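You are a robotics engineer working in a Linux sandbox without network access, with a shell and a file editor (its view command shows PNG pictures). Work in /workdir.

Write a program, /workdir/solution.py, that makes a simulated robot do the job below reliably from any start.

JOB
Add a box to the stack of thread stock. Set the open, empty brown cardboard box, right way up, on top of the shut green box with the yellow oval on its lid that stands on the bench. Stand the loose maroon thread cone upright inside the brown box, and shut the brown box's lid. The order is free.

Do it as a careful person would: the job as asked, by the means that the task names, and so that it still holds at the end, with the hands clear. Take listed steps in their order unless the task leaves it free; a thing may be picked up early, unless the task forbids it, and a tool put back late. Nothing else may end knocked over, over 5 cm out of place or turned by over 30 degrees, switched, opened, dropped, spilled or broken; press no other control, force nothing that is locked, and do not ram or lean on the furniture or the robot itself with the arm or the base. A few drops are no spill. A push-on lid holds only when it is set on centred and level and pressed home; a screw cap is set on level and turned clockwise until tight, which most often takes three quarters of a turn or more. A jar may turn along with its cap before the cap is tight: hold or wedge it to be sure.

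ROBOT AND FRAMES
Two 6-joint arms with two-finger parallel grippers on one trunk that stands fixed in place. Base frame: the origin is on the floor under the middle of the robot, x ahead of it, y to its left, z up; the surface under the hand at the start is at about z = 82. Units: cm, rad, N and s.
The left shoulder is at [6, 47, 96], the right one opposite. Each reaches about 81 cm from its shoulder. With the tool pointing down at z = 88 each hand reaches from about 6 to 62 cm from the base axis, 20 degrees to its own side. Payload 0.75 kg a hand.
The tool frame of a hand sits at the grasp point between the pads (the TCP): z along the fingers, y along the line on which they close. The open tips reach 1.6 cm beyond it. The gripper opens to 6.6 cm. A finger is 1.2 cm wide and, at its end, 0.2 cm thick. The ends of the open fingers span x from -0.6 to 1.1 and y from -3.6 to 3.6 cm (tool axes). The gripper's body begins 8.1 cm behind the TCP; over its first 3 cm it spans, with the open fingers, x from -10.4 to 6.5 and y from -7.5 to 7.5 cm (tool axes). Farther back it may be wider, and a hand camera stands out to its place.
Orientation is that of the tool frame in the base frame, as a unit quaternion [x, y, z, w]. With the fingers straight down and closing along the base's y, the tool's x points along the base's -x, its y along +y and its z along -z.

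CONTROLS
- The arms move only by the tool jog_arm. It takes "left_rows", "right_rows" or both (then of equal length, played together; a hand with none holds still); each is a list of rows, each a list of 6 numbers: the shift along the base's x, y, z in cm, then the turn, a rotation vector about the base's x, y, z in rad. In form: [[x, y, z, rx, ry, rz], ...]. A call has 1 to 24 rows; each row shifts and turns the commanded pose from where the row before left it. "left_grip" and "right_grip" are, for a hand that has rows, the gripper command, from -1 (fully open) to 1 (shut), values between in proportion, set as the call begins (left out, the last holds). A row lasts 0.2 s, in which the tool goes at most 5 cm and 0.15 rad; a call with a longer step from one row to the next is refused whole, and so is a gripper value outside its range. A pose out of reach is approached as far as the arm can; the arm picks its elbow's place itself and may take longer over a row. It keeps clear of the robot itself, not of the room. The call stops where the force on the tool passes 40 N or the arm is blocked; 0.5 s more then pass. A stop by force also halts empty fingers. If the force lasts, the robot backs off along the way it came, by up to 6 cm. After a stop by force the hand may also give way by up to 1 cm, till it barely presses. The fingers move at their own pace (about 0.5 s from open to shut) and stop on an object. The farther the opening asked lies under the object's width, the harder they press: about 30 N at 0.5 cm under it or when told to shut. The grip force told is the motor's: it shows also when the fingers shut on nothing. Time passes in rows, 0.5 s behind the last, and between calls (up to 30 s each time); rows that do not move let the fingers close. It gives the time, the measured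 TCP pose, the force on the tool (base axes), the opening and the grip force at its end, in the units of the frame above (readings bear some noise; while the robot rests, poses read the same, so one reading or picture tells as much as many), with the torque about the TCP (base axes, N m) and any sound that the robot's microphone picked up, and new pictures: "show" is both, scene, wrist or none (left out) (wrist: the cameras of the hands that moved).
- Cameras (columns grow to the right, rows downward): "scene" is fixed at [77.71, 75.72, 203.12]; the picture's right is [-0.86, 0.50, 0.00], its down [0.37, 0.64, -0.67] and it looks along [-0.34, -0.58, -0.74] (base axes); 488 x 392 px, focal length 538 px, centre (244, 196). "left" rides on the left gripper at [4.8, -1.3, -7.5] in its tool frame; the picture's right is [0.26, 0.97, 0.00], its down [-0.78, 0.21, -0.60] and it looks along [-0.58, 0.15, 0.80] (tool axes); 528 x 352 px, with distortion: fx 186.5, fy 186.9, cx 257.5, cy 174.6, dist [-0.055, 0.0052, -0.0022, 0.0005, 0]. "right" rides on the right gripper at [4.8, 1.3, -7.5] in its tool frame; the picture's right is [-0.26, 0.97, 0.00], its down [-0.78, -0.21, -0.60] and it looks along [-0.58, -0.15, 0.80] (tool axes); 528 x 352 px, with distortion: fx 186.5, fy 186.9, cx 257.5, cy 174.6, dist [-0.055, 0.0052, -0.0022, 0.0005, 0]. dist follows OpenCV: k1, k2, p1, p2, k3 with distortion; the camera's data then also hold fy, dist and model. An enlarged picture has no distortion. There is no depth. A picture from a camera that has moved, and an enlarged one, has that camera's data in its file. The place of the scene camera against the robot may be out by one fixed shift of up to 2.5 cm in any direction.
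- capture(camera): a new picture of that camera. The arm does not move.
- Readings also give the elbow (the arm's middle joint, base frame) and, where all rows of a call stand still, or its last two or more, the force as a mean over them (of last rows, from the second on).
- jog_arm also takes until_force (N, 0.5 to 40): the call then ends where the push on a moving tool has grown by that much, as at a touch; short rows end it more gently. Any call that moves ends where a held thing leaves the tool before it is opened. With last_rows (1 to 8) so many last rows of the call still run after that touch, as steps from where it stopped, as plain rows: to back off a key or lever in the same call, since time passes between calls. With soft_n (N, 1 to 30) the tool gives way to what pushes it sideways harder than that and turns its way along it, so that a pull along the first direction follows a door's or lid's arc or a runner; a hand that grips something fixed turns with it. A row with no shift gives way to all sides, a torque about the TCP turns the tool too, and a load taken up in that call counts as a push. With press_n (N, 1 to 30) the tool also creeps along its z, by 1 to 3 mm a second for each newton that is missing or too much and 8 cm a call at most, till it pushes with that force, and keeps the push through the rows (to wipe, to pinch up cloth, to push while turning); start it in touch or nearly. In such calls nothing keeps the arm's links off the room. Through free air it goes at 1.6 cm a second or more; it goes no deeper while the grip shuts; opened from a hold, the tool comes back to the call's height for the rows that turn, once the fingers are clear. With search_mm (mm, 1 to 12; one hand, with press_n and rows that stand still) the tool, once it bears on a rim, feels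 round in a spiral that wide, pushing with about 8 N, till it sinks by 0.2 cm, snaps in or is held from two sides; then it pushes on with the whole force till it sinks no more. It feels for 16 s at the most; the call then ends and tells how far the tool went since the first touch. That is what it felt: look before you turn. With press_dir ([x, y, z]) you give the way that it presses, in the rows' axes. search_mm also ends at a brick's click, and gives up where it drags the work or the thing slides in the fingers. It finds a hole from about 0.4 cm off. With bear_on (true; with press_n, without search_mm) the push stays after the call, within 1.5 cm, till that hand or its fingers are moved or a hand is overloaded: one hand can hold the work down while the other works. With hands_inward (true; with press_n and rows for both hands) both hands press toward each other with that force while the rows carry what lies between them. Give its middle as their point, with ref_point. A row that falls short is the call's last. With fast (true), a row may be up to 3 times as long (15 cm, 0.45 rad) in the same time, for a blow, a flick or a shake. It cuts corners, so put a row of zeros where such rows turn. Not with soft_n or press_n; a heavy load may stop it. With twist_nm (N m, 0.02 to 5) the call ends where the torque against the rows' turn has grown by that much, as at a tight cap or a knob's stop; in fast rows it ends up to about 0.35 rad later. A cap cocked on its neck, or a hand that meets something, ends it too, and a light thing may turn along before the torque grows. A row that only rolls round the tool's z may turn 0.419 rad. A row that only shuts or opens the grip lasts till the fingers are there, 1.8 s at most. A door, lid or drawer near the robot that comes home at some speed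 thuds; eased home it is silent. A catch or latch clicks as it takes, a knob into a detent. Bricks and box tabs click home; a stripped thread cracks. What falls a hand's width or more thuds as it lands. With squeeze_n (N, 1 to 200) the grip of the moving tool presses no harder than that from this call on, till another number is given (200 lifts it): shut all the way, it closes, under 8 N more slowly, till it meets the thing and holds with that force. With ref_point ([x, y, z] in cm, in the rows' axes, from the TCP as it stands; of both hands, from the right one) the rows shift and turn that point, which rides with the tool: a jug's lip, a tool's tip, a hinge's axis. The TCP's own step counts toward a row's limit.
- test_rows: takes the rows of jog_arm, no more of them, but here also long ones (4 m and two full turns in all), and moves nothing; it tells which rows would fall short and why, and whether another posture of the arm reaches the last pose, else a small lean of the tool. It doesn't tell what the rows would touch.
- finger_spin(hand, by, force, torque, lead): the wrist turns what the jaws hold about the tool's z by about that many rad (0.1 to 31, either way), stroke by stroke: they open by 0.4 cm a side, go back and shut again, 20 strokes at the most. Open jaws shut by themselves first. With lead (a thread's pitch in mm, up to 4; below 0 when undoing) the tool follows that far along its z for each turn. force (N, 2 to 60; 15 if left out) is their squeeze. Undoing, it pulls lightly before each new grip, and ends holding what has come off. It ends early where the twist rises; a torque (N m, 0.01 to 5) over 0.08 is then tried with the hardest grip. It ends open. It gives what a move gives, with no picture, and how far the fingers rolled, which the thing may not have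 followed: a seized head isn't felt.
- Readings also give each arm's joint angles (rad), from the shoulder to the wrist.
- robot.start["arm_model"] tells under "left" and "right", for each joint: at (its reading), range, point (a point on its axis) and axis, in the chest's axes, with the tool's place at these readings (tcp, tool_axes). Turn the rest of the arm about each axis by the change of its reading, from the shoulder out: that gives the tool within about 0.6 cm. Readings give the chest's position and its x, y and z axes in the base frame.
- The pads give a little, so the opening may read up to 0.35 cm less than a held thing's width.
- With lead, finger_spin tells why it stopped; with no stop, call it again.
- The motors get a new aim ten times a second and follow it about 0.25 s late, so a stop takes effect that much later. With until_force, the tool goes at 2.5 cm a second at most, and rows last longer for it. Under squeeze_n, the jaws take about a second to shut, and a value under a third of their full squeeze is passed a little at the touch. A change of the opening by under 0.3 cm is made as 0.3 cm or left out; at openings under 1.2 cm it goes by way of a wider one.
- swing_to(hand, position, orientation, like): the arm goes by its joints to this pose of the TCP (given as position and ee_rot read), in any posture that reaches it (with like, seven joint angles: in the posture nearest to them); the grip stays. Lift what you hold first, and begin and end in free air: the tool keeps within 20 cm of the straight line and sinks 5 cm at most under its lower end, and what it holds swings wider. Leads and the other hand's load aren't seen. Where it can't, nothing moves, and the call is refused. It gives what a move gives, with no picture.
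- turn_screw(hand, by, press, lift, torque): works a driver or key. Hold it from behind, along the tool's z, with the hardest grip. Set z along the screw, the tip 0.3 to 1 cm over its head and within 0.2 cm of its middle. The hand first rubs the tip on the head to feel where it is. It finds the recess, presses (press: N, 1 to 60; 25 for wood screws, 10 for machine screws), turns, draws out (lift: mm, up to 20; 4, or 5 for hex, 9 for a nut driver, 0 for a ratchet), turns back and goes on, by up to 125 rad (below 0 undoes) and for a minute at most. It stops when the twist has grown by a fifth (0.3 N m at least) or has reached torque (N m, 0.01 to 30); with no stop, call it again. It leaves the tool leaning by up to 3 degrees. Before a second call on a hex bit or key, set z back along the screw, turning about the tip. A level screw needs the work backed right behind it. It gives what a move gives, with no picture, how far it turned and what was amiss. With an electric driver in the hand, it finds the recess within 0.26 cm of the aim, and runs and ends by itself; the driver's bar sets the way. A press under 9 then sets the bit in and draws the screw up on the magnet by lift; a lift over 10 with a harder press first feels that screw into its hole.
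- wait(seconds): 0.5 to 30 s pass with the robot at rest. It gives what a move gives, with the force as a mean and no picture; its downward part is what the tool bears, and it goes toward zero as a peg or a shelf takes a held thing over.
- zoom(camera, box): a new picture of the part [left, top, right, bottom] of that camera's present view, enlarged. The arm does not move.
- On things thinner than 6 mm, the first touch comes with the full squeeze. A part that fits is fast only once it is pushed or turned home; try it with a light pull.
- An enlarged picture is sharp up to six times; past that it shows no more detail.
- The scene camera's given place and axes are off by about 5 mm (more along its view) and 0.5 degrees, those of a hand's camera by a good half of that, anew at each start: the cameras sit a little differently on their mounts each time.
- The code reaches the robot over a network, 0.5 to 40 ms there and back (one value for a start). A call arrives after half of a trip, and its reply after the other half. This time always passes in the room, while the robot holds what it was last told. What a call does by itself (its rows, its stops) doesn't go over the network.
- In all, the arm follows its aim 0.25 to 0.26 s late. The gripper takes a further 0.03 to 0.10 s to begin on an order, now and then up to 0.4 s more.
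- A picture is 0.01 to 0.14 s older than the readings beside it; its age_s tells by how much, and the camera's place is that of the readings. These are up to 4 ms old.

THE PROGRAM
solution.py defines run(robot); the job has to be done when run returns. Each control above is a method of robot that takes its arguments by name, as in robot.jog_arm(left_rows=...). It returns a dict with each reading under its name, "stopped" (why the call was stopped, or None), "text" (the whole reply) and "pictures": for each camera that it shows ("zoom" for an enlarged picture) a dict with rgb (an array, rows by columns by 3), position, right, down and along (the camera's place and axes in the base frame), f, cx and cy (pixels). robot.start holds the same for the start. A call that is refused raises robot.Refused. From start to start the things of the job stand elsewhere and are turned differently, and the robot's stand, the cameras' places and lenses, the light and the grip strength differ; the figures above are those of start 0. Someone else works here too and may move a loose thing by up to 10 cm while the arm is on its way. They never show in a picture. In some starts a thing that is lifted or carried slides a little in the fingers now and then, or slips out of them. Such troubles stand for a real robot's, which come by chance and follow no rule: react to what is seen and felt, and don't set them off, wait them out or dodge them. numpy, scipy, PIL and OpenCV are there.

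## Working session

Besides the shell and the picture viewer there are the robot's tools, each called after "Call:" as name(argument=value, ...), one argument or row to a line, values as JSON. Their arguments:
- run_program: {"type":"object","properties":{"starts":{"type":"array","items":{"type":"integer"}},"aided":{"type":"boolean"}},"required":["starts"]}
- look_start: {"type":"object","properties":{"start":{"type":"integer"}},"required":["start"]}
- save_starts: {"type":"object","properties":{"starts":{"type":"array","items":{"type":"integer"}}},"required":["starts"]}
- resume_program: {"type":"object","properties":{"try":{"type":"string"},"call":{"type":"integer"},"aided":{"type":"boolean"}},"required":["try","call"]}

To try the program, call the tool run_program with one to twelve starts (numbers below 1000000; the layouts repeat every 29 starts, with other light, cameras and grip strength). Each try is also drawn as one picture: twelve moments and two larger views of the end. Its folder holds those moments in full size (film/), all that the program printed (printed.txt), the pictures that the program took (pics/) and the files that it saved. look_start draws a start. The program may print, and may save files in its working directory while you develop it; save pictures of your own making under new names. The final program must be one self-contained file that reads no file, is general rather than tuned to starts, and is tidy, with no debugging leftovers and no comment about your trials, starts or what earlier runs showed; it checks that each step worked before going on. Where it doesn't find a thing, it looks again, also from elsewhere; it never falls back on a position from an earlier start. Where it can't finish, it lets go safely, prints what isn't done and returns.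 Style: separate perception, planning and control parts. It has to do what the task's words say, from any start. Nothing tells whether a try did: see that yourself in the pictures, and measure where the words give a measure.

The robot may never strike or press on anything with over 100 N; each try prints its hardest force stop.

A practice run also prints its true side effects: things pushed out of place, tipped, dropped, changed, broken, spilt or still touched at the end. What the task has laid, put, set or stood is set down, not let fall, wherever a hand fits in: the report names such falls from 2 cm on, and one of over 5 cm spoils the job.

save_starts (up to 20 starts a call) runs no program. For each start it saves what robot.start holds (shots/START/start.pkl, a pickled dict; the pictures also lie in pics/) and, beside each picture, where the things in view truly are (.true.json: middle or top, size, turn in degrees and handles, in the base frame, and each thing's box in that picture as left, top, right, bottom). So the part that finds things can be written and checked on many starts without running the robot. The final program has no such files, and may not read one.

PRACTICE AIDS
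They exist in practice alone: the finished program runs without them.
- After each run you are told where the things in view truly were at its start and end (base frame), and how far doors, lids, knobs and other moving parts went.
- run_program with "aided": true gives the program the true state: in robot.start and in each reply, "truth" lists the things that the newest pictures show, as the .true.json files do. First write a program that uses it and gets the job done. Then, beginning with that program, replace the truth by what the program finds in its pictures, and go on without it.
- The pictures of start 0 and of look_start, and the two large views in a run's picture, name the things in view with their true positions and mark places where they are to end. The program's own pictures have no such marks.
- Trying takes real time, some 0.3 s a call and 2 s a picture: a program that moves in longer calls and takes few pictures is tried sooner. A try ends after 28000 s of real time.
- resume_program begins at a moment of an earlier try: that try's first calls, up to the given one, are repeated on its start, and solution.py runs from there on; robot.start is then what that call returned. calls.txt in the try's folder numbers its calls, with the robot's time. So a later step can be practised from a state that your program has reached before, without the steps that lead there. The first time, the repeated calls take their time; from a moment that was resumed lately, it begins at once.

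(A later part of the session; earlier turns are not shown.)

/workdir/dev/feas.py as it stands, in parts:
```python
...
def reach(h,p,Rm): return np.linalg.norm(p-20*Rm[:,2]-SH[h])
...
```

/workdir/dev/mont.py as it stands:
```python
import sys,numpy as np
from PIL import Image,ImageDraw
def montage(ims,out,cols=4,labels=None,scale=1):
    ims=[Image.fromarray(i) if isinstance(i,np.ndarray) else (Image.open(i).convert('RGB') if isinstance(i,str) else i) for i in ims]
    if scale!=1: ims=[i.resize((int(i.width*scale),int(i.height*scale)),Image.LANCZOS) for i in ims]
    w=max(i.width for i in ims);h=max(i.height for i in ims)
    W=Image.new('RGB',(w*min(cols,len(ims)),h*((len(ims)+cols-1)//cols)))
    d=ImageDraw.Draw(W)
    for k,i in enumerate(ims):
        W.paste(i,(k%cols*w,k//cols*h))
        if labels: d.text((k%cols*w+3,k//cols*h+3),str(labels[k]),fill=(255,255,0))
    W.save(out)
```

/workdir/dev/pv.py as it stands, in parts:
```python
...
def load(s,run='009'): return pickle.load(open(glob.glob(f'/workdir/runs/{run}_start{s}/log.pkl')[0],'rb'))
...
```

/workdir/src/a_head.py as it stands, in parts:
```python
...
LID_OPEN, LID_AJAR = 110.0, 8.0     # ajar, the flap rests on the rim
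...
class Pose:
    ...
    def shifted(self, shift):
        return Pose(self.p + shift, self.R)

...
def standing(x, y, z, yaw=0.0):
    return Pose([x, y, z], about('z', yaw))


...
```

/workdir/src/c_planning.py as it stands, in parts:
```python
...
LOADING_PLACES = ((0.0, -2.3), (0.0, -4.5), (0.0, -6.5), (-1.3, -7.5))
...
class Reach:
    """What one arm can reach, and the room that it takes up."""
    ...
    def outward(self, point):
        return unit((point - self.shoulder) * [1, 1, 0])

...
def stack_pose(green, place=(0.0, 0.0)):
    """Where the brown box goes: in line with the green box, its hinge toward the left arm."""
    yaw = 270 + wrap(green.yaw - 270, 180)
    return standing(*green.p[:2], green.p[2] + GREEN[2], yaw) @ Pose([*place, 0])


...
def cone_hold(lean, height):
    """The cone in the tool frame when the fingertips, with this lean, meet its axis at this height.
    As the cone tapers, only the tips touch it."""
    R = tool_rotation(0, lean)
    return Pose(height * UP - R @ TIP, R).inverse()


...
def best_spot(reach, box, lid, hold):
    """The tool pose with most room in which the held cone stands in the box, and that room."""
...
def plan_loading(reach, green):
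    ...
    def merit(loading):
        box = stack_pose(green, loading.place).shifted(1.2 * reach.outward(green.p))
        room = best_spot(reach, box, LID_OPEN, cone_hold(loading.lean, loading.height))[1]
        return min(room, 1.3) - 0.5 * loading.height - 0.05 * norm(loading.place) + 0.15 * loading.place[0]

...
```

```bash
cd /workdir; cat src/b_perception.py src/bb_eyes.py
```

```text
# ======================================================================================
# Perception
# ======================================================================================

Fit = namedtuple('Fit', 'pose score seen surprise swing', defaults=[0.0, np.eye(3)])


def sample(image, uv):
    """Bilinear samples of an image at pixel places of any shape."""
    flat = uv.reshape(-1, 2).astype(np.float32)
    count = len(flat)
    flat = np.resize(flat, (-(-count // 1024), 1024, 2))
    values = cv2.remap(image, flat, None, cv2.INTER_LINEAR, borderMode=cv2.BORDER_CONSTANT)
    return values.reshape((-1,) + image.shape[2:])[:count].reshape(uv.shape[:-1] + image.shape[2:])


def circle(count):
    angles = np.linspace(0, 2 * np.pi, count + 1)
    return np.stack([np.cos(angles), np.sin(angles), 0 * angles], 1)


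def rectangle(half_x, half_y):
    return np.array([[1, 1, 0], [-1, 1, 0], [-1, -1, 0], [1, -1, 0], [1, 1, 0]]) * [half_x, half_y, 0]


class View:
    """A picture, its camera, and the part of it that the robot does not hide."""

    def __init__(self, picture, correction=Pose([0, 0, 0])):
        self.rgb = np.asarray(picture['rgb'])
        self.origin = correction(picture['position'])
        self.axes = unit(np.array([picture[key] for key in ('right', 'down', 'along')], float))
        self.axes = self.axes @ correction.R.T
        self.focal = np.array([picture['f'], picture.get('fy', picture['f'])], float)
        self.centre = np.array([picture['cx'], picture['cy']], float) - 0.5
        self.dist = picture.get('dist')
        self.size = np.array(self.rgb.shape[1::-1])
        self.free = np.zeros(self.rgb.shape[:2], np.float32)
        self.free[2:-2, 2:-2] = 1
        log = np.log(cv2.GaussianBlur(self.rgb.astype(np.float32), (0, 0), 0.7) + 12)
        self.light = log.mean(2)
        self.red = log[..., 0] - log[..., 1]
        self.yellow = log[..., 1] - log[..., 2]
        self.fields = {}

    def project(self, points):
        local = (points - self.origin) @ self.axes.T
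        depth = np.maximum(local[..., 2], 0.35 * norm(local) + 1e-6)
        x, y = local[..., 0] / depth, local[..., 1] / depth
        if self.dist is not None:
            k1, k2, p1, p2, k3 = self.dist
            r2 = x * x + y * y
            gain = 1 + r2 * (k1 + r2 * (k2 + r2 * k3))
            x, y = (x * gain + 2 * p1 * x * y + p2 * (r2 + 2 * x * x),
                    y * gain + p1 * (r2 + 2 * y * y) + 2 * p2 * x * y)
        return np.stack([x, y], -1) * self.focal + self.centre

    def scale(self, point):
        """Pixels per cm at a point."""
        return self.focal[0] / np.maximum(norm(point - self.origin), 3.0)

    def typical(self, image):
        return np.median(image[self.free > 0]) if self.free.any() else np.median(image)

    def hide(self, points, margin=4):
        """Leave out the part of the picture that the hull of these points covers."""
        hull = cv2.convexHull(np.round(self.project(points)).astype(np.int32))
        cv2.fillConvexPoly(self.free, hull, 0)
        cv2.polylines(self.free, [hull], True, 0, 2 * margin + 1)

    def hide_box(self, pose, size, behind):
        """Leave out a box that stands between the camera and a place behind it."""
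        if norm(pose.p - self.origin) < norm(behind - self.origin):
            self.hide(pose(np.array(list(itertools.product((-1, 1), (-1, 1), (0.05, 1)))) * size), 0)

    def hide_balls(self, centres, radii):
        for centre, uv, radius in zip(centres, self.project(centres), radii):
            cv2.circle(self.free, (int(uv[0]), int(uv[1])), int(radius * self.scale(centre)), 0, -1)

    def edges(self, blur):
        """Edge direction (as a doubled angle) times a saturating strength, for each pixel."""
        blur = round(2 * max(blur, 0.5)) / 2
        if blur not in self.fields:
            if 'sharp' not in self.fields:
                image = np.dstack([self.light, 3 * self.red, 2 * self.yellow])
                gx, gy = (cv2.Scharr(cv2.GaussianBlur(image, (0, 0), 0.6), -1, dx, 1 - dx) / 32
                          for dx in (1, 0))
                tensor = cv2.GaussianBlur(np.dstack([(gx * gx - gy * gy).sum(2), 2 * (gx * gy).sum(2),
                                                     (gx * gx + gy * gy).sum(2)]), (0, 0), 0.8)
                floor = 5 * self.typical(tensor[..., 2]) + 1e-5
                self.fields['sharp'] = tensor[..., :2] / (tensor[..., 2:] + floor)
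            field = self.fields['sharp'] * self.free[..., None]
            self.fields[blur] = cv2.GaussianBlur(field, (0, 0), blur) if blur > 0.5 else field
        return self.fields[blur]


class Shape:
    """Edges of a thing as short strokes, and the flat panels that can hide them."""

    slack = 0.25    # how far real edges stray from the model's
    doubt = 20      # strokes counted as missed, so that a few lucky ones do not make a fit

    def __init__(self, brown=False):
        self.brown = brown
        self.points, self.tangents, self.panels = np.zeros((0, 3)), np.zeros((0, 3)), []

    def add_curve(self, points):
        self.points = np.vstack([self.points, (points[1:] + points[:-1]) / 2])
        self.tangents = np.vstack([self.tangents, unit(np.diff(points, axis=0))])

    def add_lines(self, corners):
        for a, b in zip(corners[:-1], corners[1:]):
            self.add_curve(np.linspace(a, b, int(np.ceil(norm(np.subtract(b, a)))) + 1))

    def add_panel(self, corner, side_a, side_b):
        sides = np.array([side_a, side_b, unit(np.cross(side_a, side_b))], float)
        self.panels.append((np.array(corner, float), np.linalg.inv(sides)))

    def add_walls(self, half_x, half_y, height):
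        ring = rectangle(half_x, half_y)
        for a, b in zip(ring[:-1], ring[1:]):
            self.add_panel(a, b - a, height * UP)

    def add_corners(self, half_x, half_y, bottom, top):
        """The edges of a box, but for those round its top."""
        ring = rectangle(half_x, half_y)
        self.add_lines(ring + bottom * UP)
        for corner in ring[:-1]:
            self.add_lines([corner + bottom * UP, corner + top * UP])

    def visible(self, points, eye):
        """Which of these points are seen from the eye; both are in the thing's frame."""
        clear = np.ones(len(points), bool)
        for corner, to_panel in self.panels:
            a, b = (points - corner) @ to_panel, (eye - corner) @ to_panel
            crossing = (a[:, 2] * b[2] < 0) & (np.abs(a[:, 2]) > 0.05)
            hit = a + (b - a) * (a[:, 2] / (a[:, 2] - b[2] + 1e-12))[:, None]
            clear &= ~(crossing & (np.abs(hit[:, :2] - 0.5) < 0.5).all(1))
        return clear

    def screens(self, spot, eye):
        """The corners of each panel that has the spot on one side and the eye on the other."""
        return [corner + (rectangle(0.5, 0.5) + [0.5, 0.5, 0]) @ np.linalg.inv(to_panel)
                for corner, to_panel in self.panels if np.prod(([spot, eye] - corner) @ to_panel[:, 2]) < 0]

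    def strokes(self, eye):
        keep = self.visible(self.points, eye)
        return self.points[keep], self.tangents[keep]


def brown_shape(lid):
    shape = Shape(brown=True)
    x, y, z = BROWN
    shape.add_walls(x - WALL / 2, y - WALL / 2, z)
    shape.add_corners(x + 0.05, y + 0.05, 0, z)
    shape.add_corners(x - WALL, y - WALL, WALL, z)
    frame, half = lid_frame(lid), y + 0.15
    corners = frame([[0, -half, 0.15], [LID_LENGTH, -half, 0.15], [LID_LENGTH, half, 0.15], [0, half, 0.15]])
    shape.add_panel(corners[0], corners[1] - corners[0], corners[3] - corners[0])
    if lid < LID_AJAR:
        shape.add_lines(corners[[0, 1, 2, 3, 0]])
        return shape
    shape.add_lines(rectangle(x - 0.1, y - 0.05) + (z + 0.1) * UP)
    clear_of_rim = 0.6 / (LID_LENGTH * np.sin(np.radians(min(lid, 90))))
    ends = corners[[0, 3]] + clear_of_rim * (corners[[1, 2]] - corners[[0, 3]])
    shape.add_lines([ends[0], corners[1], corners[2], ends[1]])
    flap = frame(FLAP * [[1, -1, 0], [1, -1, 1], [1, 1, 1], [1, 1, 0]])
    shape.add_panel(flap[0], flap[1] - flap[0], flap[3] - flap[0])
    if lid > 14:
        shape.add_lines(flap)
    return shape


def green_shape():
    shape = Shape()
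    x, y, z = GREEN
    shape.add_walls(x, y, z)
    shape.add_corners(x, y, 0, z)
    shape.add_lines(rectangle(x, y) + z * UP)
    shape.add_panel([-x, -y, z], [2 * x, 0, 0], [0, 2 * y, 0])
    shape.add_curve(circle(48) * [4.05, 8.55, 0] + z * UP)
    for side in (-x, x):
        shape.add_curve(circle(48)[:, ::-1] * [0, 8.4, 3.7] + [side, 0, 5.8])
    return shape


class ConeShape:
    """The cone's outline and rims, which depend on where it is seen from."""

    slack = 0.08
    doubt = 10
    brown = False

    def strokes(self, eye):
        shape = Shape()
        ring = circle(20) @ about('z', heading(eye)).T
        far = np.hypot(eye[0], eye[1])
        (z0, r0), (z1, r1), (z2, r2), (z3, r3), (z4, r4) = CONE_PROFILE
        slope = (r1 - r2) / (z2 - z1)
        limb = np.degrees(np.arccos(np.clip((r1 - slope * (eye[2] - z1)) / max(far, 1e-6), -1, 1)))
        for angle in (limb, -limb):
            out = about('z', heading(eye) + angle)[:, 0]
            shape.add_curve(np.linspace(r1 * out + z1 * UP, r2 * out + z2 * UP, 13))
        near = int(np.clip(limb / 18, 2, 8))
        near_arc = np.vstack([ring[-near - 1:-1], ring[:near + 1]])
        far_arc = ring[near + 1:-near - 1]
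        shape.add_curve(near_arc * r0 + z0 * UP)
        shape.add_curve(near_arc * r1 + z1 * UP)
        shape.add_curve(far_arc * r2 + z2 * UP)
        shape.add_curve(near_arc[::2] * r3 + z3 * UP)
        shape.add_curve(ring * (r4 - 0.1) + z4 * UP)
        return shape.points, shape.tangents


def cone_hull():
    return np.vstack([circle(12) * radius + z * UP for z, radius in CONE_PROFILE])


def hide_fingers(view, tool, opening):
    for side in (-1, 1):
        cuts = np.array([[[x, side * (opening / 2 + y), z] for x in (x0, x1) for y in (0, y1)]
                         for z, x0, x1, y1 in FINGER])
        for pair in zip(cuts[:-1], cuts[1:]):
            view.hide(tool(np.vstack(pair)), 7)


def stroke_pixels(view, points, tangents):
    """Where strokes lie in the picture, and their normals there."""
    uv = view.project(points)
    along = unit(view.project(points + 0.1 * tangents) - uv)
    return uv, along[..., ::-1] * [-1, 1]


def edge_response(field, uv, normals):
    value = sample(field, uv)
    nx, ny = normals[..., 0], normals[..., 1]
    return value[..., 0] * (nx * nx - ny * ny) + value[..., 1] * 2 * nx * ny


def mount_error(view, tool, opening):
    """By how much a hand's camera sees things shifted, in the tool frame, as the fingertips tell."""
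    shape = Shape()
    for side, (a, b) in itertools.product((-1, 1), FINGERTIP):
        shape.add_curve((np.linspace(a, b, 7) + [0, opening / 2, 0]) * [1, side, 1])
    shifts = np.array(list(itertools.product(np.arange(-1, 1.01, 0.07), repeat=3)))
    uv, normals = stroke_pixels(view, tool(shape.points + shifts[:, None]), shape.tangents @ tool.R.T)
    scores = edge_response(view.edges(0), uv, normals).mean(1) - 0.03 * norm(shifts) ** 2
    if scores.max() < 0.55:
        return np.zeros(3)
    return np.average(shifts, 0, np.exp((scores - scores.max()) / 0.01))


def grid(centre, radius, step):
    ticks = np.arange(-radius, radius + step / 2, step)
    return centre + np.stack(np.meshgrid(ticks, ticks, [0.0], indexing='ij'), -1)[:, :, 0]


def best_peaks(scores, count, width=3):
    peaks = np.argwhere(scores == maximum_filter(scores, width, mode='nearest'))
    return peaks[np.argsort(-scores[tuple(peaks.T)])[:count]]


def grid_search(view, shape, guess, radius, turns, count):
    """The most promising poses that the guess can be slid and turned to on its level."""
    step = max(radius / 20, 2.5 * shape.slack, 0.4)
    centre = guess.p
    places = grid(centre, radius, step)[:, :, None]
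    rotations = [about('z', turn) @ guess.R for turn in turns]
    field = view.edges(0.6 * step * view.scale(centre))
    scores = []
    for R in rotations:
        points, tangents = shape.strokes((view.origin - centre) @ R)
        uv, normals = stroke_pixels(view, places + points[::2] @ R.T, tangents[::2] @ R.T)
        scores.append(edge_response(field, uv, normals).sum(-1) / np.sqrt(uv.shape[-2]))
    return [Pose(places[i, j, 0], rotations[k]) for k, i, j in best_peaks(np.array(scores), count)]


class Belief:
    """Where a thing is expected, and by how much it may seem off: in place, height and bearing,
    and by a swing about a pivot, as when the hand that bears the camera or the thing is skewed."""

    def __init__(self, pose, place, bearing, height=0.05, swing=0.5, pivot=None):
        self.pose, self.place, self.bearing = pose, place, bearing
        lever = np.zeros(3) if pivot is None else pose.p - pivot
        self.swings = np.hstack([np.cross(np.eye(3), lever), np.eye(3)])
        self.swing = np.radians(swing)
        own = np.r_[place, place, height, np.radians([0.2, 0.2, bearing])]
        self.arguments = height, swing, pivot
        self.stiffness = np.linalg.inv(np.diag(own ** 2) + self.swing ** 2 * self.swings.T @ self.swings)

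    def moved(self, pose, place=None, bearing=None):
        return Belief(pose, place or self.place, bearing or self.bearing, *self.arguments)

    def offset(self, pose):
        return np.r_[pose.p - self.pose.p, to_rotvec(pose.R @ self.pose.R.T)]

    def surprise(self, pose):
        return float(self.offset(pose) @ self.stiffness @ self.offset(pose))

    def swing_shown(self, pose):
        """The likeliest swing, given that the thing appears in this pose."""
        return from_rotvec(self.swing ** 2 * self.swings @ self.stiffness @ self.offset(pose))


def merit(fit):
    return fit.score - 0.004 * fit.surprise


def refine(view, shape, pose, belief):
    """Pull a pose onto the picture's edges, as far as the belief lets it go."""
    field = view.edges(0)
    for reach in np.geomspace(5 * shape.slack, 0.8 * shape.slack, 14):
        points, tangents = shape.strokes(pose.inverse()(view.origin))
        points = pose(points)
        uv, normals = stroke_pixels(view, points, tangents @ pose.R.T)
        scale = view.scale(points)
        width = np.maximum(reach * scale, 1.2)
        steps = np.linspace(-2.5, 2.5, 41)
        offsets = steps * width[:, None]
        profile = edge_response(field, uv[:, None] + offsets[..., None] * normals[:, None], normals[:, None])
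        weight = np.maximum(profile, 0) ** 3 * np.exp(-0.5 * steps ** 2)
        pull = (weight * offsets).sum(1) / (weight.sum(1) + 1e-9)
        trust = weight.max(1) / (weight.max(1) + 0.1) / ((1 + 2 * shape.slack * scale) ** 2 + 0.1 * width ** 2)
        moves = [np.broadcast_to(axis, points.shape) for axis in np.eye(3)]
        moves += [np.cross(axis, points - pose.p) for axis in np.eye(3)]
        slope = np.stack([((view.project(points + 0.01 * move) - uv) * normals).sum(1) / 0.01
                          for move in moves], 1)
        step = np.linalg.solve(slope.T * trust @ slope + belief.stiffness,
                               slope.T @ (trust * pull) - belief.stiffness @ belief.offset(pose))
        pose = Pose(pose.p + step[:3], from_rotvec(step[3:]) @ pose.R)
    return judge(view, shape, pose)._replace(surprise=belief.surprise(pose), swing=belief.swing_shown(pose))


def judge(view, shape, pose):
    """How well the edges in view bear a pose out, and how many cm of edge are in view."""
    points, tangents = shape.strokes(pose.inverse()(view.origin))
    points = pose(points)
    uv, normals = stroke_pixels(view, points, tangents @ pose.R.T)
    free = sample(view.free, uv) > 0.9
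    offsets = np.linspace(-1, 1, 7) * np.maximum(shape.slack * view.scale(points), 1.0)[:, None]
    profile = edge_response(view.edges(0), uv[:, None] + offsets[..., None] * normals[:, None],
                            normals[:, None])
    return Fit(pose, float(profile.max(1)[free].sum() / (free.sum() + shape.doubt)), int(free.sum()))


def maroon_contrast(view, places, R):
    """How much more maroon than its surroundings a cone's body would be, at each place."""
    maroon = np.minimum(view.red - view.yellow, 2 * view.red + 0.1)
    maroon = np.maximum(maroon - view.typical(maroon), 0)
    layers = np.dstack([maroon * view.free, view.free])
    axis = places[..., None, :] + np.linspace(1.5, 6, 7)[:, None] * R[:, 2]
    across = unit(np.cross(R[:, 2], view.origin - axis))
    front = np.cross(across, R[:, 2])

    def mean(offsets, forward):
        total = sum(sample(layers, view.project(axis + offset * across + forward * front)).mean(-2)
                    for offset in offsets) / len(offsets)
        return total[..., 0] / np.maximum(total[..., 1], 0.5)

    return mean((-1.2, -0.6, 0.0, 0.6, 1.2), 1.3) - mean((-3.8, -3.0, 3.0, 3.8), 0.0)


def looks_green(view, pose):
    """Whether most of a brown box's outline would be filled with green."""
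    ticks = np.linspace(-0.8, 0.8, 5)
    uv = view.project(pose(np.array(list(itertools.product(ticks, ticks, (0.2, 0.5, 0.8)))) * BROWN))
    red = sample(view.red, uv)[sample(view.free, uv) > 0.9]
    return len(red) > 20 and np.percentile(red, 35) < view.typical(view.red) - 0.13


def locate(view, shape, belief, radius=0.0, turn=0, count=6):
    """The best fit of a shape. With a radius the thing may lie anywhere within it and within
    that turn; without, it keeps to the belief."""
    seeds = [belief.pose] + grid_search(view, shape, belief.pose, radius or 1.5 + 2 * belief.place,
                                        np.arange(-(turn or 6), (turn or 6) + 1, 6), count)
    fits = [refine(view, shape, seed, belief.moved(seed, 4, 10) if radius else belief) for seed in seeds]
    return max((fit._replace(score=0.0) if shape.brown and looks_green(view, fit.pose) else fit
                for fit in fits), key=merit)


def lid_angle(view, pose, expected):
    """The brown box's lid angle: the expected one, unless clearly more edges bear out another."""
    def support(angle):
        fit = judge(view, brown_shape(angle), pose)
        return fit.score * (fit.seen + Shape.doubt) - 0.4 * fit.seen - min(abs(angle - expected), 10)
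    return float(max([expected, 0, *np.arange(LID_AJAR, 131, 2)], key=support))


def locate_cone(view, belief, radius, turns=(0,)):
    """The best fit of the cone, by outline and colour, near a standing or lying guess."""
    places = grid(belief.pose.p, radius, 0.6)
    rotations = [about('z', turn) @ belief.pose.R for turn in turns]
    contrast = np.array([maroon_contrast(view, places, R) for R in rotations])
    best = Fit(belief.pose, 0.0, 0)
    for k, i, j in best_peaks(contrast, 2 + len(turns) // 4, (3, 7, 7)):
        if contrast[k, i, j] < 0.08:
            break
        seed = belief.moved(Pose(places[i, j], rotations[k]))
        fit = locate(view, ConeShape(), seed, 2.4, 12 if len(turns) > 1 else 0, 4)
        colour = min(maroon_contrast(view, fit.pose.p, fit.pose.R) / 0.2, 1.0)
        if fit.score * colour > best.score:
            best = fit._replace(score=float(fit.score * colour))
    return best


class Eyes:
    """Takes pictures and finds the things of the job in them."""

    KEPT, FOUND, SURE = 0.34, 0.44, 0.6     # scores for a thing in its place, elsewhere, beyond doubt

    def __init__(self, robot, arms):
        self.robot, self.arms = robot, arms
        self.wide = View(robot.start['pictures']['scene'])
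        self.scene_error = np.zeros(3)
        self.mount_errors = {arm.side: mount_error(View(robot.start['pictures'][arm.side]), arm.tool, arm.opening)
                             for arm in arms}

    def correct_scene(self, error):
        """Take note that things appear shifted by this much more in the scene camera."""
        self.scene_error = self.scene_error + error
        self.wide.origin = self.wide.origin - error

    def scene(self, centre, radius):
        size = self.wide.size
        half = np.minimum(radius * self.wide.scale(centre) * size / size[1], size / 2)
        middle = np.clip(self.wide.project(centre), half, size - half)
        box = np.clip(np.r_[middle - half, middle + half], 0, np.r_[size, size])
        picture = self.robot.zoom(camera='scene', box=box.tolist())['pictures']['zoom']
        view = View(picture, Pose(-self.scene_error))
        for arm in self.arms:
            centres, radii = arm.reach.balls(arm.tool, hand_balls(arm.side, arm.opening))
            view.hide_balls(centres, radii + 0.8)
        return view

    def wrist(self, arm, cone_hold=None):
        picture = self.robot.capture(camera=arm.side)['pictures'][arm.side]
        correction = Pose([0, 0, 0]).turned(arm.skew, arm.tool.p)
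        view = View(picture, correction.shifted(-arm.tool.R @ self.mount_errors[arm.side]))
        hide_fingers(view, arm.tool, arm.opening)
        if cone_hold is not None:
            view.hide((arm.tool @ cone_hold)(cone_hull()), 8)
        return view

    @staticmethod
    def expect(arm, pose, place):
        """A belief about a thing at rest, for a hand's camera or else for the scene camera."""
        if arm is None:
            return Belief(pose, place, 0.4 + 0.7 * place)
        return Belief(pose, place, 0.4 + 0.7 * place, 0.15 + place / 4, arm.skew_doubt, arm.tool.p)

    @staticmethod
    def unskew(arm, fit):
        """Correct a hand's skew by its camera's fit of a level thing; gives the thing's pose."""
        arm.correct_skew(fit.swing.T)
        return fit.pose.turned(fit.swing.T, arm.tool.p).levelled()

    @staticmethod
    def sweep(view, shape, belief, radius, turn):
        """The best fit within a radius and a turn, made sure against better ones next to it."""
        fit = locate(view, shape, belief, radius, turn, 8 + int(radius + turn / 20))
        if norm(fit.pose.p - belief.pose.p) > radius / 2:
            again = locate(view, shape, belief.moved(fit.pose.levelled(belief.pose.p[2])), 6, 12)
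            fit = max(fit, again, key=merit)
        return fit

    def track(self, view, shape, belief, radius=0, turn=0):
        """The fit of a box where it is expected or, if clearly better, farther off; else None."""
        near = locate(view, shape, belief)
        if radius and merit(near) < self.SURE:
            far = self.sweep(view, shape, belief, radius, turn)
            if merit(far) > merit(near) + 0.1 and far.score > self.FOUND:
                return far
        return near if near.score > self.KEPT else None

    def search_scene(self, shape, spots, levels, turn):
        """Search round some spots for a box, and confirm the best fit in a close picture."""
        fits = []
        for x, y in spots:
            view = self.scene(np.array([x, y, BENCH_Z + 8]), 38)
            fits += [self.sweep(view, shape, Belief(standing(x, y, z, 270), 1, 1), 24, turn) for z in levels]
            if max(fit.score for fit in fits) > self.SURE - 0.05:
                break
        guess = max(fits, key=merit).pose
        fit = self.sweep(self.scene(guess([0, 0, 8]), 22), shape, Belief(guess.levelled(), 1, 1), 7, 18)
        return fit.pose if fit.score > self.FOUND else None

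    def loose_cone(self, arm, view, place, radius, near=0.0):
        """The cone, standing or lying, round a place and on its level; None if it is not seen.
        So near to the place, less evidence will do."""
        fit = locate_cone(view, self.expect(arm, Pose(place), 2), radius)
        if fit.score < self.SURE:
            fallen = locate_cone(view, self.expect(arm, lying(*place), 2), radius + 4, range(0, 360, 15))
            fit = fallen if fallen.score > fit.score + 0.04 else fit
        needed = self.KEPT if norm((middle(fit.pose) - place)[:2]) < near else self.FOUND - 0.02
        return fit.pose if fit.score > needed else None

    def cone_in_box(self, arm, box, lid, place):
        view = self.wrist(arm)
        for corners in brown_shape(lid).screens(*box.inverse()([place, view.origin])):
            view.hide(box(corners), 2)
        return self.loose_cone(arm, view, place, 6)

    def held_cone(self, arm, hold):
        """The cone's pose in the tool frame, or None if it is not in the fingers."""
        fit = locate_cone(self.wrist(arm), Belief(arm.tool @ hold, 0.7, 1, 0.7, 5, arm.tool.p), 1.5)
        return arm.tool.inverse() @ fit.pose if fit.score > self.KEPT else None
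```

```bash
cd /workdir; cat dev/trace.py dev/build.py dev/ed.py; cat dev/t15.py; ls dev
```

```text
# ---- dev tracing
import pickle as _pk, time as _tm, traceback as _tb
_run=run
def run(robot):
    np.set_printoptions(precision=1,suppress=True,linewidth=200)
    F=open('trace.txt','w'); REC=[]; S={'n':0,'truth':{},'clock':0,'calls':0,'tilt':0}
    def log(*a): print('%3d'%(S['calls']),*a,file=F,flush=True)
    def note(T):
        for t in T or []:
            if t['name']=='old empty box': S['truth']['B']=t; S['tilt']=max(S['tilt'],t['tilt'])
            if t['name']=='Tajuleem box of red thread': S['truth']['G']=t
            if t['name']=='thread cone' and max(t['size'])<9: S['truth']['C']=t
            if t['name']=='lid' and 'B' in S['truth'] and abs(norm(np.subtract(t['pivot'],S['truth']['B']['centre']))-7.8)<.25: S['truth']['L']=t
    def tr(k):
        t=S['truth'].get(k)
        return '' if t is None else '%s*%s y%.0f t%s'%(k,np.array(t['centre']),t['yaw'],t['tilt'])
    def rel():
        T=S['truth']; o=''
        if 'B' in T and 'G' in T:
            B,G=(standing(*T[k]['centre'],T[k]['yaw']) for k in 'BG'); G=standing(*G.p,270+wrap(G.yaw-270,180))
            o+='B/G%s y%.0f t%d'%(G.inverse()(B.p)-[0,0,10.9],wrap(B.yaw-G.yaw),T['B']['tilt'])
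            if 'C' in T: o+=' C/B%s t%d'%(B.inverse()(T['C']['centre']),T['C']['tilt'])
            if 'L' in T: o+=' L%.0f'%T['L']['now']
        return o
    class Proxy:
        start=robot.start; Refused=robot.Refused
        def __getattr__(s,name):
            f=getattr(robot,name)
            def g(**k):
                before=rel()
                r=f(**k); S['calls']+=1; S['clock']=r.get('clock',S['clock']); note(r.get('truth'))
                if r.get('pictures'): S['pic']=list(r['pictures'].values())[0]
                if name=='jog_arm':
                    h='left' if 'left_rows' in k else 'right'
                    print(S['calls'],'%.0fs'%S['clock'],h,len(k[h+'_rows']),np.array(r[h+'_position']),np.array(r[h+'_force']),r[h+'_width'],r['stopped'] or '',rel(),file=J,flush=True)
                    if h+'_grip' in k: log('  grip',h,'%.2f'%k[h+'_grip'],'->',r[h+'_width'],*(('|',before,'=>',rel()) if before!=rel() else ()))
                    if r['stopped']: log('  STOPPED',r['stopped'])
                    snd=[l for l in r['text'].splitlines() if 'heard' in l.lower()]
                    if snd: log('  SOUND',snd)
                return r
            return g
    J=open('jogs.txt','w'); note(robot.start.get('truth'))
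    def record(view,shape,fit,kind,guess,extra=''):
        S['kind']=kind
        im=np.clip(view.rgb*1.3,0,255).astype(np.uint8); m=view.free==0; im[m]=im[m]//2+np.array([0,0,50],np.uint8)
        P,T=shape.strokes(fit.pose.inverse()(view.origin))
        for a,b in zip(view.project(fit.pose(P-.2*T)),view.project(fit.pose(P+.2*T))):
            if np.abs(a).max()<2000: cv2.line(im,tuple((a*16).astype(int)),tuple((b*16).astype(int)),(0,255,255),1,cv2.LINE_AA,4)
        S['n']+=1
        cv2.putText(im,'%d %s %.2f'%(S['n'],kind,fit.score),(4,16),0,.55,(255,255,0),2)
        cv2.imwrite('fit%02d.jpg'%S['n'],im[...,::-1])
        REC.append(dict(n=S['n'],kind=kind,phase=S.get('phase'),pic=S['pic'],origin=view.origin,axes=view.axes,free=view.free>0,guess=(guess.p,guess.R),fit=(fit.pose.p,fit.pose.R,fit.score),truth=dict(S['truth'])))
        mid={'B':4.85,'G':5.7,'C':4.35}[kind]; t=S['truth'].get(kind)
        err='' if t is None else 'err%s y%.0f t*%s'%(fit.pose([0,0,mid])-t['centre'],0 if kind=='C' else wrap(fit.pose.yaw-t['yaw'],180 if kind=='G' else 360),t['tilt'])
        log('  fit%02d'%S['n'],kind,'scene' if view.dist is None else 'wrist','%.2f/%d s%.0f'%(fit.score,fit.seen,fit.surprise),'t%.1f'%fit.pose.tilt,'d%s'%(fit.pose.p-guess.p),err or (fit.pose.p,round(fit.pose.yaw)),extra)
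    G=globals()
    otrack=Eyes.track; osweep=Eyes.sweep; oloc=G['locate']
    def loc(view,shape,belief,radius=0.0,*a,**k):
        fit=oloc(view,shape,belief,radius,*a,**k)
        if not radius: S['near']=fit
        return fit
    G['locate']=loc
    def track(self,view,shape,belief,*a,**k):
        S['in']=1; S['far']=None; fit=otrack(self,view,shape,belief,*a,**k); S['in']=0; n,f=S['near'],S['far']
        record(view,shape,fit or n,'B' if shape.brown else 'G',belief.pose,('REJECTED ' if fit is None else '')+('FAR near%.2f'%n.score if fit is not None and fit is f else 'far%.2f@%.0f'%(merit(f),norm(f.pose.p-n.pose.p)) if f and norm(f.pose.p-n.pose.p)>1.5 else '')); return fit
    Eyes.track=track
    def sweep(view,shape,belief,*a,**k):
        S['far']=fit=osweep(view,shape,belief,*a,**k)
        if not S.get('in'): record(view,shape,fit,'B' if shape.brown else 'G',belief.pose,'sweep')
        return fit
    Eyes.sweep=staticmethod(sweep)
    ouns=Eyes.unskew
    def uns(arm,fit):
        p=ouns(arm,fit); k=S['kind']; t=S['truth'].get(k)
        if t: log('      ->',arm.side,'err',p([0,0,{'B':4.85,'G':5.7}[k]])-t['centre'],'y%.0f'%wrap(p.yaw-t['yaw'],180),'skew',np.degrees(to_rotvec(arm.skew)))
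        return p
    Eyes.unskew=staticmethod(uns)
    ocone=G['locate_cone']
    def lc(view,belief,*a,**k):
        fit=ocone(view,belief,*a,**k); record(view,ConeShape(),fit,'C',belief.pose); return fit
    G['locate_cone']=lc
    ocreep=Arm.creep
    def creep(self,w,*a,**k):
        b=self.bias.copy(); S['drift']=0; S['b0']=b
        try: return ocreep(self,w,*a,**k)
        finally:
            if S['drift']>1.5: log('  creep drift %.1f'%S['drift'],self.bias[:3]-b[:3])
    Arm.creep=creep
    olearn=Arm.learn
    def learn(self,*a):
        olearn(self,*a); S['drift']=max(S.get('drift',0),norm((self.bias-S.get('b0',self.bias))[:3]))
    Arm.learn=learn
    oins=G['entry_path']
    def ins(reach,box,lid,hold):
        r=oins(reach,box,lid,hold)
        if r:
            q=box.inverse()@r[-1]@hold; b=loaded_hand('left',hold); bl=brown_blocks(box,lid)
            log('  plan spot',q.p[:2],'turn %.0f lean %.0f'%(q.yaw,np.degrees(np.arccos(-r[-1].R[2,2]))),'room',np.array([room_inside(reach,p,b,bl) for p in r]))
        return r
    G['entry_path']=ins
    opl=G['plan_loading']
    def pl(*a):
        r=opl(*a); log('  loading',tuple(r)); return r
    G['plan_loading']=pl
    def wrapm(cls,name,after=None):
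        o=getattr(cls,name)
        def m(self,*a,**k):
            if not after: log(name,rel(),'maxtilt %d'%S['tilt']); S['tilt']=0; S['phase']=name
            try: r=o(self,*a,**k)
            except Setback as e:
                if not getattr(e,'logged',0): log('SETBACK',e); e.logged=1
                raise
            if after: log(' ',name,after(self,r,a))
            return r
        m.__name__=name; setattr(cls,name,m)
    for n in [n for n in vars(Job) if n.split('_')[0] in('survey','take','put','shut','recover','right','stand','nudge','give','turn','open','square','let','lower') or n=='look_inside']: wrapm(Job,n)
    wrapm(Job,'refresh',lambda s,r,a:'lid %.0f off %s yaw %.0f'%(s.lid,s.green.inverse()(s.box.p),wrap(s.box.yaw-s.green.yaw,180)))
    wrapm(Job,'check_cone',lambda s,r,a:'tip %s W%.2f lean %.0f'%(s.cone_hold.inverse()(TIP),s.left.opening,np.degrees(np.arccos(-s.cone_hold.R[2,2]))))
    wrapm(Arm,'set_down',lambda s,r,a:'%s at %.1f stretch %.1f lean %.0f'%(r,s.tool.p[2]-a[0].p[2],s.reach.stretch(s.tool),np.degrees(np.arccos(-s.tool.R[2,2]))))
    t0=_tm.process_time()
    try: _run(Proxy())
    except Exception: log(_tb.format_exc()); raise
    finally:
        log('END',rel(),'maxtilt %d cpu %.0f'%(S['tilt'],_tm.process_time()-t0)); _pk.dump(REC,open('rec.pkl','wb'))
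import sys,glob
s=''.join(open(f).read() for f in sorted(glob.glob('/workdir/src/*.py')))
for f in sys.argv[1:]: s+='\n'+open(f).read()
open('/workdir/solution.py','w').write(s)
compile(s,'solution','exec'); print(len(s.splitlines()),'lines')
A,B,E,C,D,J=['/workdir/src/'+n+'.py' for n in('a_head','b_perception','bb_eyes','c_planning','d_control','e_job')]
def sub(path,old,new,count=1):
    s=open(path).read(); assert old in s,(path,old[:70]); open(path,'w').write(s.replace(old,new,count))
def between(path,a,b,new):
    s=open(path).read(); i=s.index(a); j=s.index(b,i) if b else len(s); open(path,'w').write(s[:i]+new+s[j:])
from pv import *
st=pickle.load(open('/workdir/shots/0/start.pkl','rb')); reach=Reach('left',st)
for G in((50,0),(50,5),(45,0),(40,0),(50,10),(45,5),(40,5),(45,10),(45,15)):
    g=standing(*G,82,-90); t=time.time(); L=plan_loading(reach,g); hold=cone_hold(L.lean,L.height); t1=time.time(); box=stack_pose(g,L.place)
    P=entry_path(reach,box,110,hold)
    b=loaded_hand('left',hold); bl=brown_blocks(box,110)
    q=box.inverse()@P[-1]@hold
    print(G,tuple(L),'turn %.0f'%q.yaw,q.p[:2],'t %.1f %.1f'%(t1-t,time.time()-t1),'hard',np.round([gap(p(b[:,:3]),b[:,3],bl[:4]+bl[5:]) for p in P],1),'lid',np.round([gap(p(b[:,:3]),b[:,3],bl[4:5]) for p in P],1),'tilt',np.round([(p@hold).tilt for p in P[::3]]),'s %.1f'%max(map(reach.stretch,P)))
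__pycache__
basic.py
build.py
e1.py
e2.py
e3.py
e4.py
ed.py
feas.py
feas2.py
feas3.py
fits.py
g1.py
mont.py
proto.py
pv.py
show.py
t1.py
t10.py
t11.py
t12.py
t13.py
t14.py
t15.py
t16.py
t17.py
t18.py
t19.py
t2.py
t20.py
t3.py
t4.py
t5.py
t6.py
t7.py
t8.py
t9.py
trace.py
x1.py
x2.py
x3.py
x4.py
x5.py
```

```bash
cd /workdir/dev; cat > t21.py <<'E'
from pv import *
st=pickle.load(open('/workdir/shots/0/start.pkl','rb')); reach=Reach('left',st)
for G in((50,0),(50,5),(45,0),(40,0),(50,10),(45,5),(40,5),(45,10),(45,15)):
    g=standing(*G,82,-90); print(G)
    for place in LOADING_PLACES:
        box = stack_pose(g, place).shifted(1.2 * reach.outward(g.p))
        o=[]
        for h in (4.3,5.0):
            r=[(best_spot(reach, box, LID_OPEN, cone_hold(l,h))[1],l) for l in range(10,36,5)]
            o.append('h%.1f %.2f@%d'%(h,*max(r)))
        print('   ',place,*o)
E
python t21.py
```

```text
(50, 0)
    (0.0, -2.3) h4.3 -0.61@30 h5.0 -0.50@30
    (0.0, -4.5) h4.3 -0.10@25 h5.0 -0.13@30
    (0.0, -6.5) h4.3 0.23@25 h5.0 0.19@30
    (-1.3, -7.5) h4.3 0.59@25 h5.0 0.60@25
(50, 5)
    (0.0, -2.3) h4.3 0.58@25 h5.0 0.50@25
    (0.0, -4.5) h4.3 0.59@25 h5.0 0.65@20
    (0.0, -6.5) h4.3 0.78@15 h5.0 0.95@15
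    (-1.3, -7.5) h4.3 1.04@15 h5.0 1.30@15
(45, 0)
    (0.0, -2.3) h4.3 0.35@25 h5.0 0.32@30
    (0.0, -4.5) h4.3 0.59@25 h5.0 0.60@25
    (0.0, -6.5) h4.3 0.59@25 h5.0 0.74@20
    (-1.3, -7.5) h4.3 0.94@15 h5.0 1.11@15
(40, 0)
    (0.0, -2.3) h4.3 0.61@15 h5.0 0.81@20
    (0.0, -4.5) h4.3 0.92@15 h5.0 1.09@15
    (0.0, -6.5) h4.3 1.04@15 h5.0 1.30@15
    (-1.3, -7.5) h4.3 1.30@10 h5.0 1.31@10
(50, 10)
    (0.0, -2.3) h4.3 0.97@15 h5.0 1.14@15
    (0.0, -4.5) h4.3 1.22@10 h5.0 1.30@15
    (0.0, -6.5) h4.3 1.30@10 h5.0 1.31@10
    (-1.3, -7.5) h4.3 1.30@10 h5.0 1.31@10
(45, 5)
    (0.0, -2.3) h4.3 0.92@15 h5.0 1.09@15
    (0.0, -4.5) h4.3 1.11@10 h5.0 1.30@15
    (0.0, -6.5) h4.3 1.30@10 h5.0 1.31@10
    (-1.3, -7.5) h4.3 1.30@10 h5.0 1.31@10
(40, 5)
    (0.0, -2.3) h4.3 1.30@10 h5.0 1.31@10
    (0.0, -4.5) h4.3 1.30@10 h5.0 1.31@10
    (0.0, -6.5) h4.3 1.30@10 h5.0 1.31@10
    (-1.3, -7.5) h4.3 1.30@10 h5.0 1.31@10
(45, 10)
    (0.0, -2.3) h4.3 1.30@10 h5.0 1.31@10
    (0.0, -4.5) h4.3 1.30@10 h5.0 1.31@10
    (0.0, -6.5) h4.3 1.30@10 h5.0 1.31@10
    (-1.3, -7.5) h4.3 1.30@10 h5.0 1.31@10
(45, 15)
    (0.0, -2.3) h4.3 1.30@10 h5.0 1.31@10
    (0.0, -4.5) h4.3 1.30@10 h5.0 1.31@10
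    (0.0, -6.5) h4.3 1.30@10 h5.0 1.31@10
    (-1.3, -7.5) h4.3 1.30@10 h5.0 1.31@10
```

```bash
cd /workdir; sed -i 's/return min(room, 1.3) - 0.5 \* loading.height/return min(room, 0.9) - 0.5 * loading.height/' src/c_planning.py; (cd dev; python t15.py); python dev/build.py dev/trace.py
```

```text
(50, 0) ((-1.3, -7.5), 25, 4.3) turn 40 [ 2.49 -0.14] t 0.9 0.8 hard [2.6 1.4 0.7 0.7 1.3 0.7 0.5] lid [ 3.7  2.7  2.1  1.5  0.9  0.9 -0.2] tilt [12.  4.  1.] s 57.0
(50, 5) ((0.0, -2.3), 25, 4.3) turn 40 [ 2.57 -0.29] t 1.1 0.9 hard [2.7 1.4 0.7 0.7 1.3 0.6 0.5] lid [ 3.7  2.7  2.1  1.5  0.8  0.7 -0.3] tilt [12.  5.  1.] s 57.0
(45, 0) ((0.0, -4.5), 25, 4.3) turn 40 [ 2.51 -0.21] t 1.0 0.9 hard [2.5 1.3 0.7 0.7 1.3 0.7 0.6] lid [ 3.6  2.6  2.1  1.5  0.9  0.9 -0.2] tilt [12.  4.  1.] s 57.0
(40, 0) ((0.0, -4.5), 15, 4.3) turn 30 [ 1.92 -1.62] t 1.1 0.8 hard [2.2 1.8 1.7 1.5 1.9 1.3 1.1] lid [3.6 3.1 2.6 2.5 2.1 2.1 1.1] tilt [12.  4.  1.] s 57.0
(50, 10) ((0.0, -2.3), 15, 4.3) turn 30 [ 1.87 -1.64] t 1.2 0.9 hard [2.6 2.3 2.1 1.8 2.  1.3 1.2] lid [4.  3.7 3.  2.8 2.2 2.2 1.2] tilt [11.  4.  1.] s 57.0
(45, 5) ((0.0, -2.3), 15, 4.3) turn 30 [ 1.9  -1.73] t 1.1 0.8 hard [2.6 2.1 2.  1.7 1.9 1.3 1.1] lid [4.  3.4 2.8 2.6 2.1 2.2 1.1] tilt [12.  4.  1.] s 57.0
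(40, 5) ((0.0, -2.3), 10, 4.3) turn 20 [ 1.62 -1.51] t 1.1 0.8 hard [2.6 2.3 2.1 2.3 2.2 1.6 1.6] lid [4.  3.7 3.3 2.8 2.3 2.3 1.3] tilt [10.  3.  1.] s 57.0
(45, 10) ((0.0, -2.3), 10, 4.3) turn 20 [ 1.62 -1.51] t 1.1 0.8 hard [2.8 2.6 2.3 2.4 2.3 1.6 1.6] lid [4.2 4.  3.6 3.  2.4 2.3 1.3] tilt [8. 3. 1.] s 57.0
(45, 15) ((0.0, -2.3), 10, 4.3) turn 20 [ 1.62 -1.51] t 1.1 0.8 hard [3.6 2.9 2.5 2.5 2.3 1.6 1.6] lid [4.7 4.3 3.9 3.2 2.5 2.3 1.3] tilt [3. 4. 1.] s 57.0
1966 lines
```

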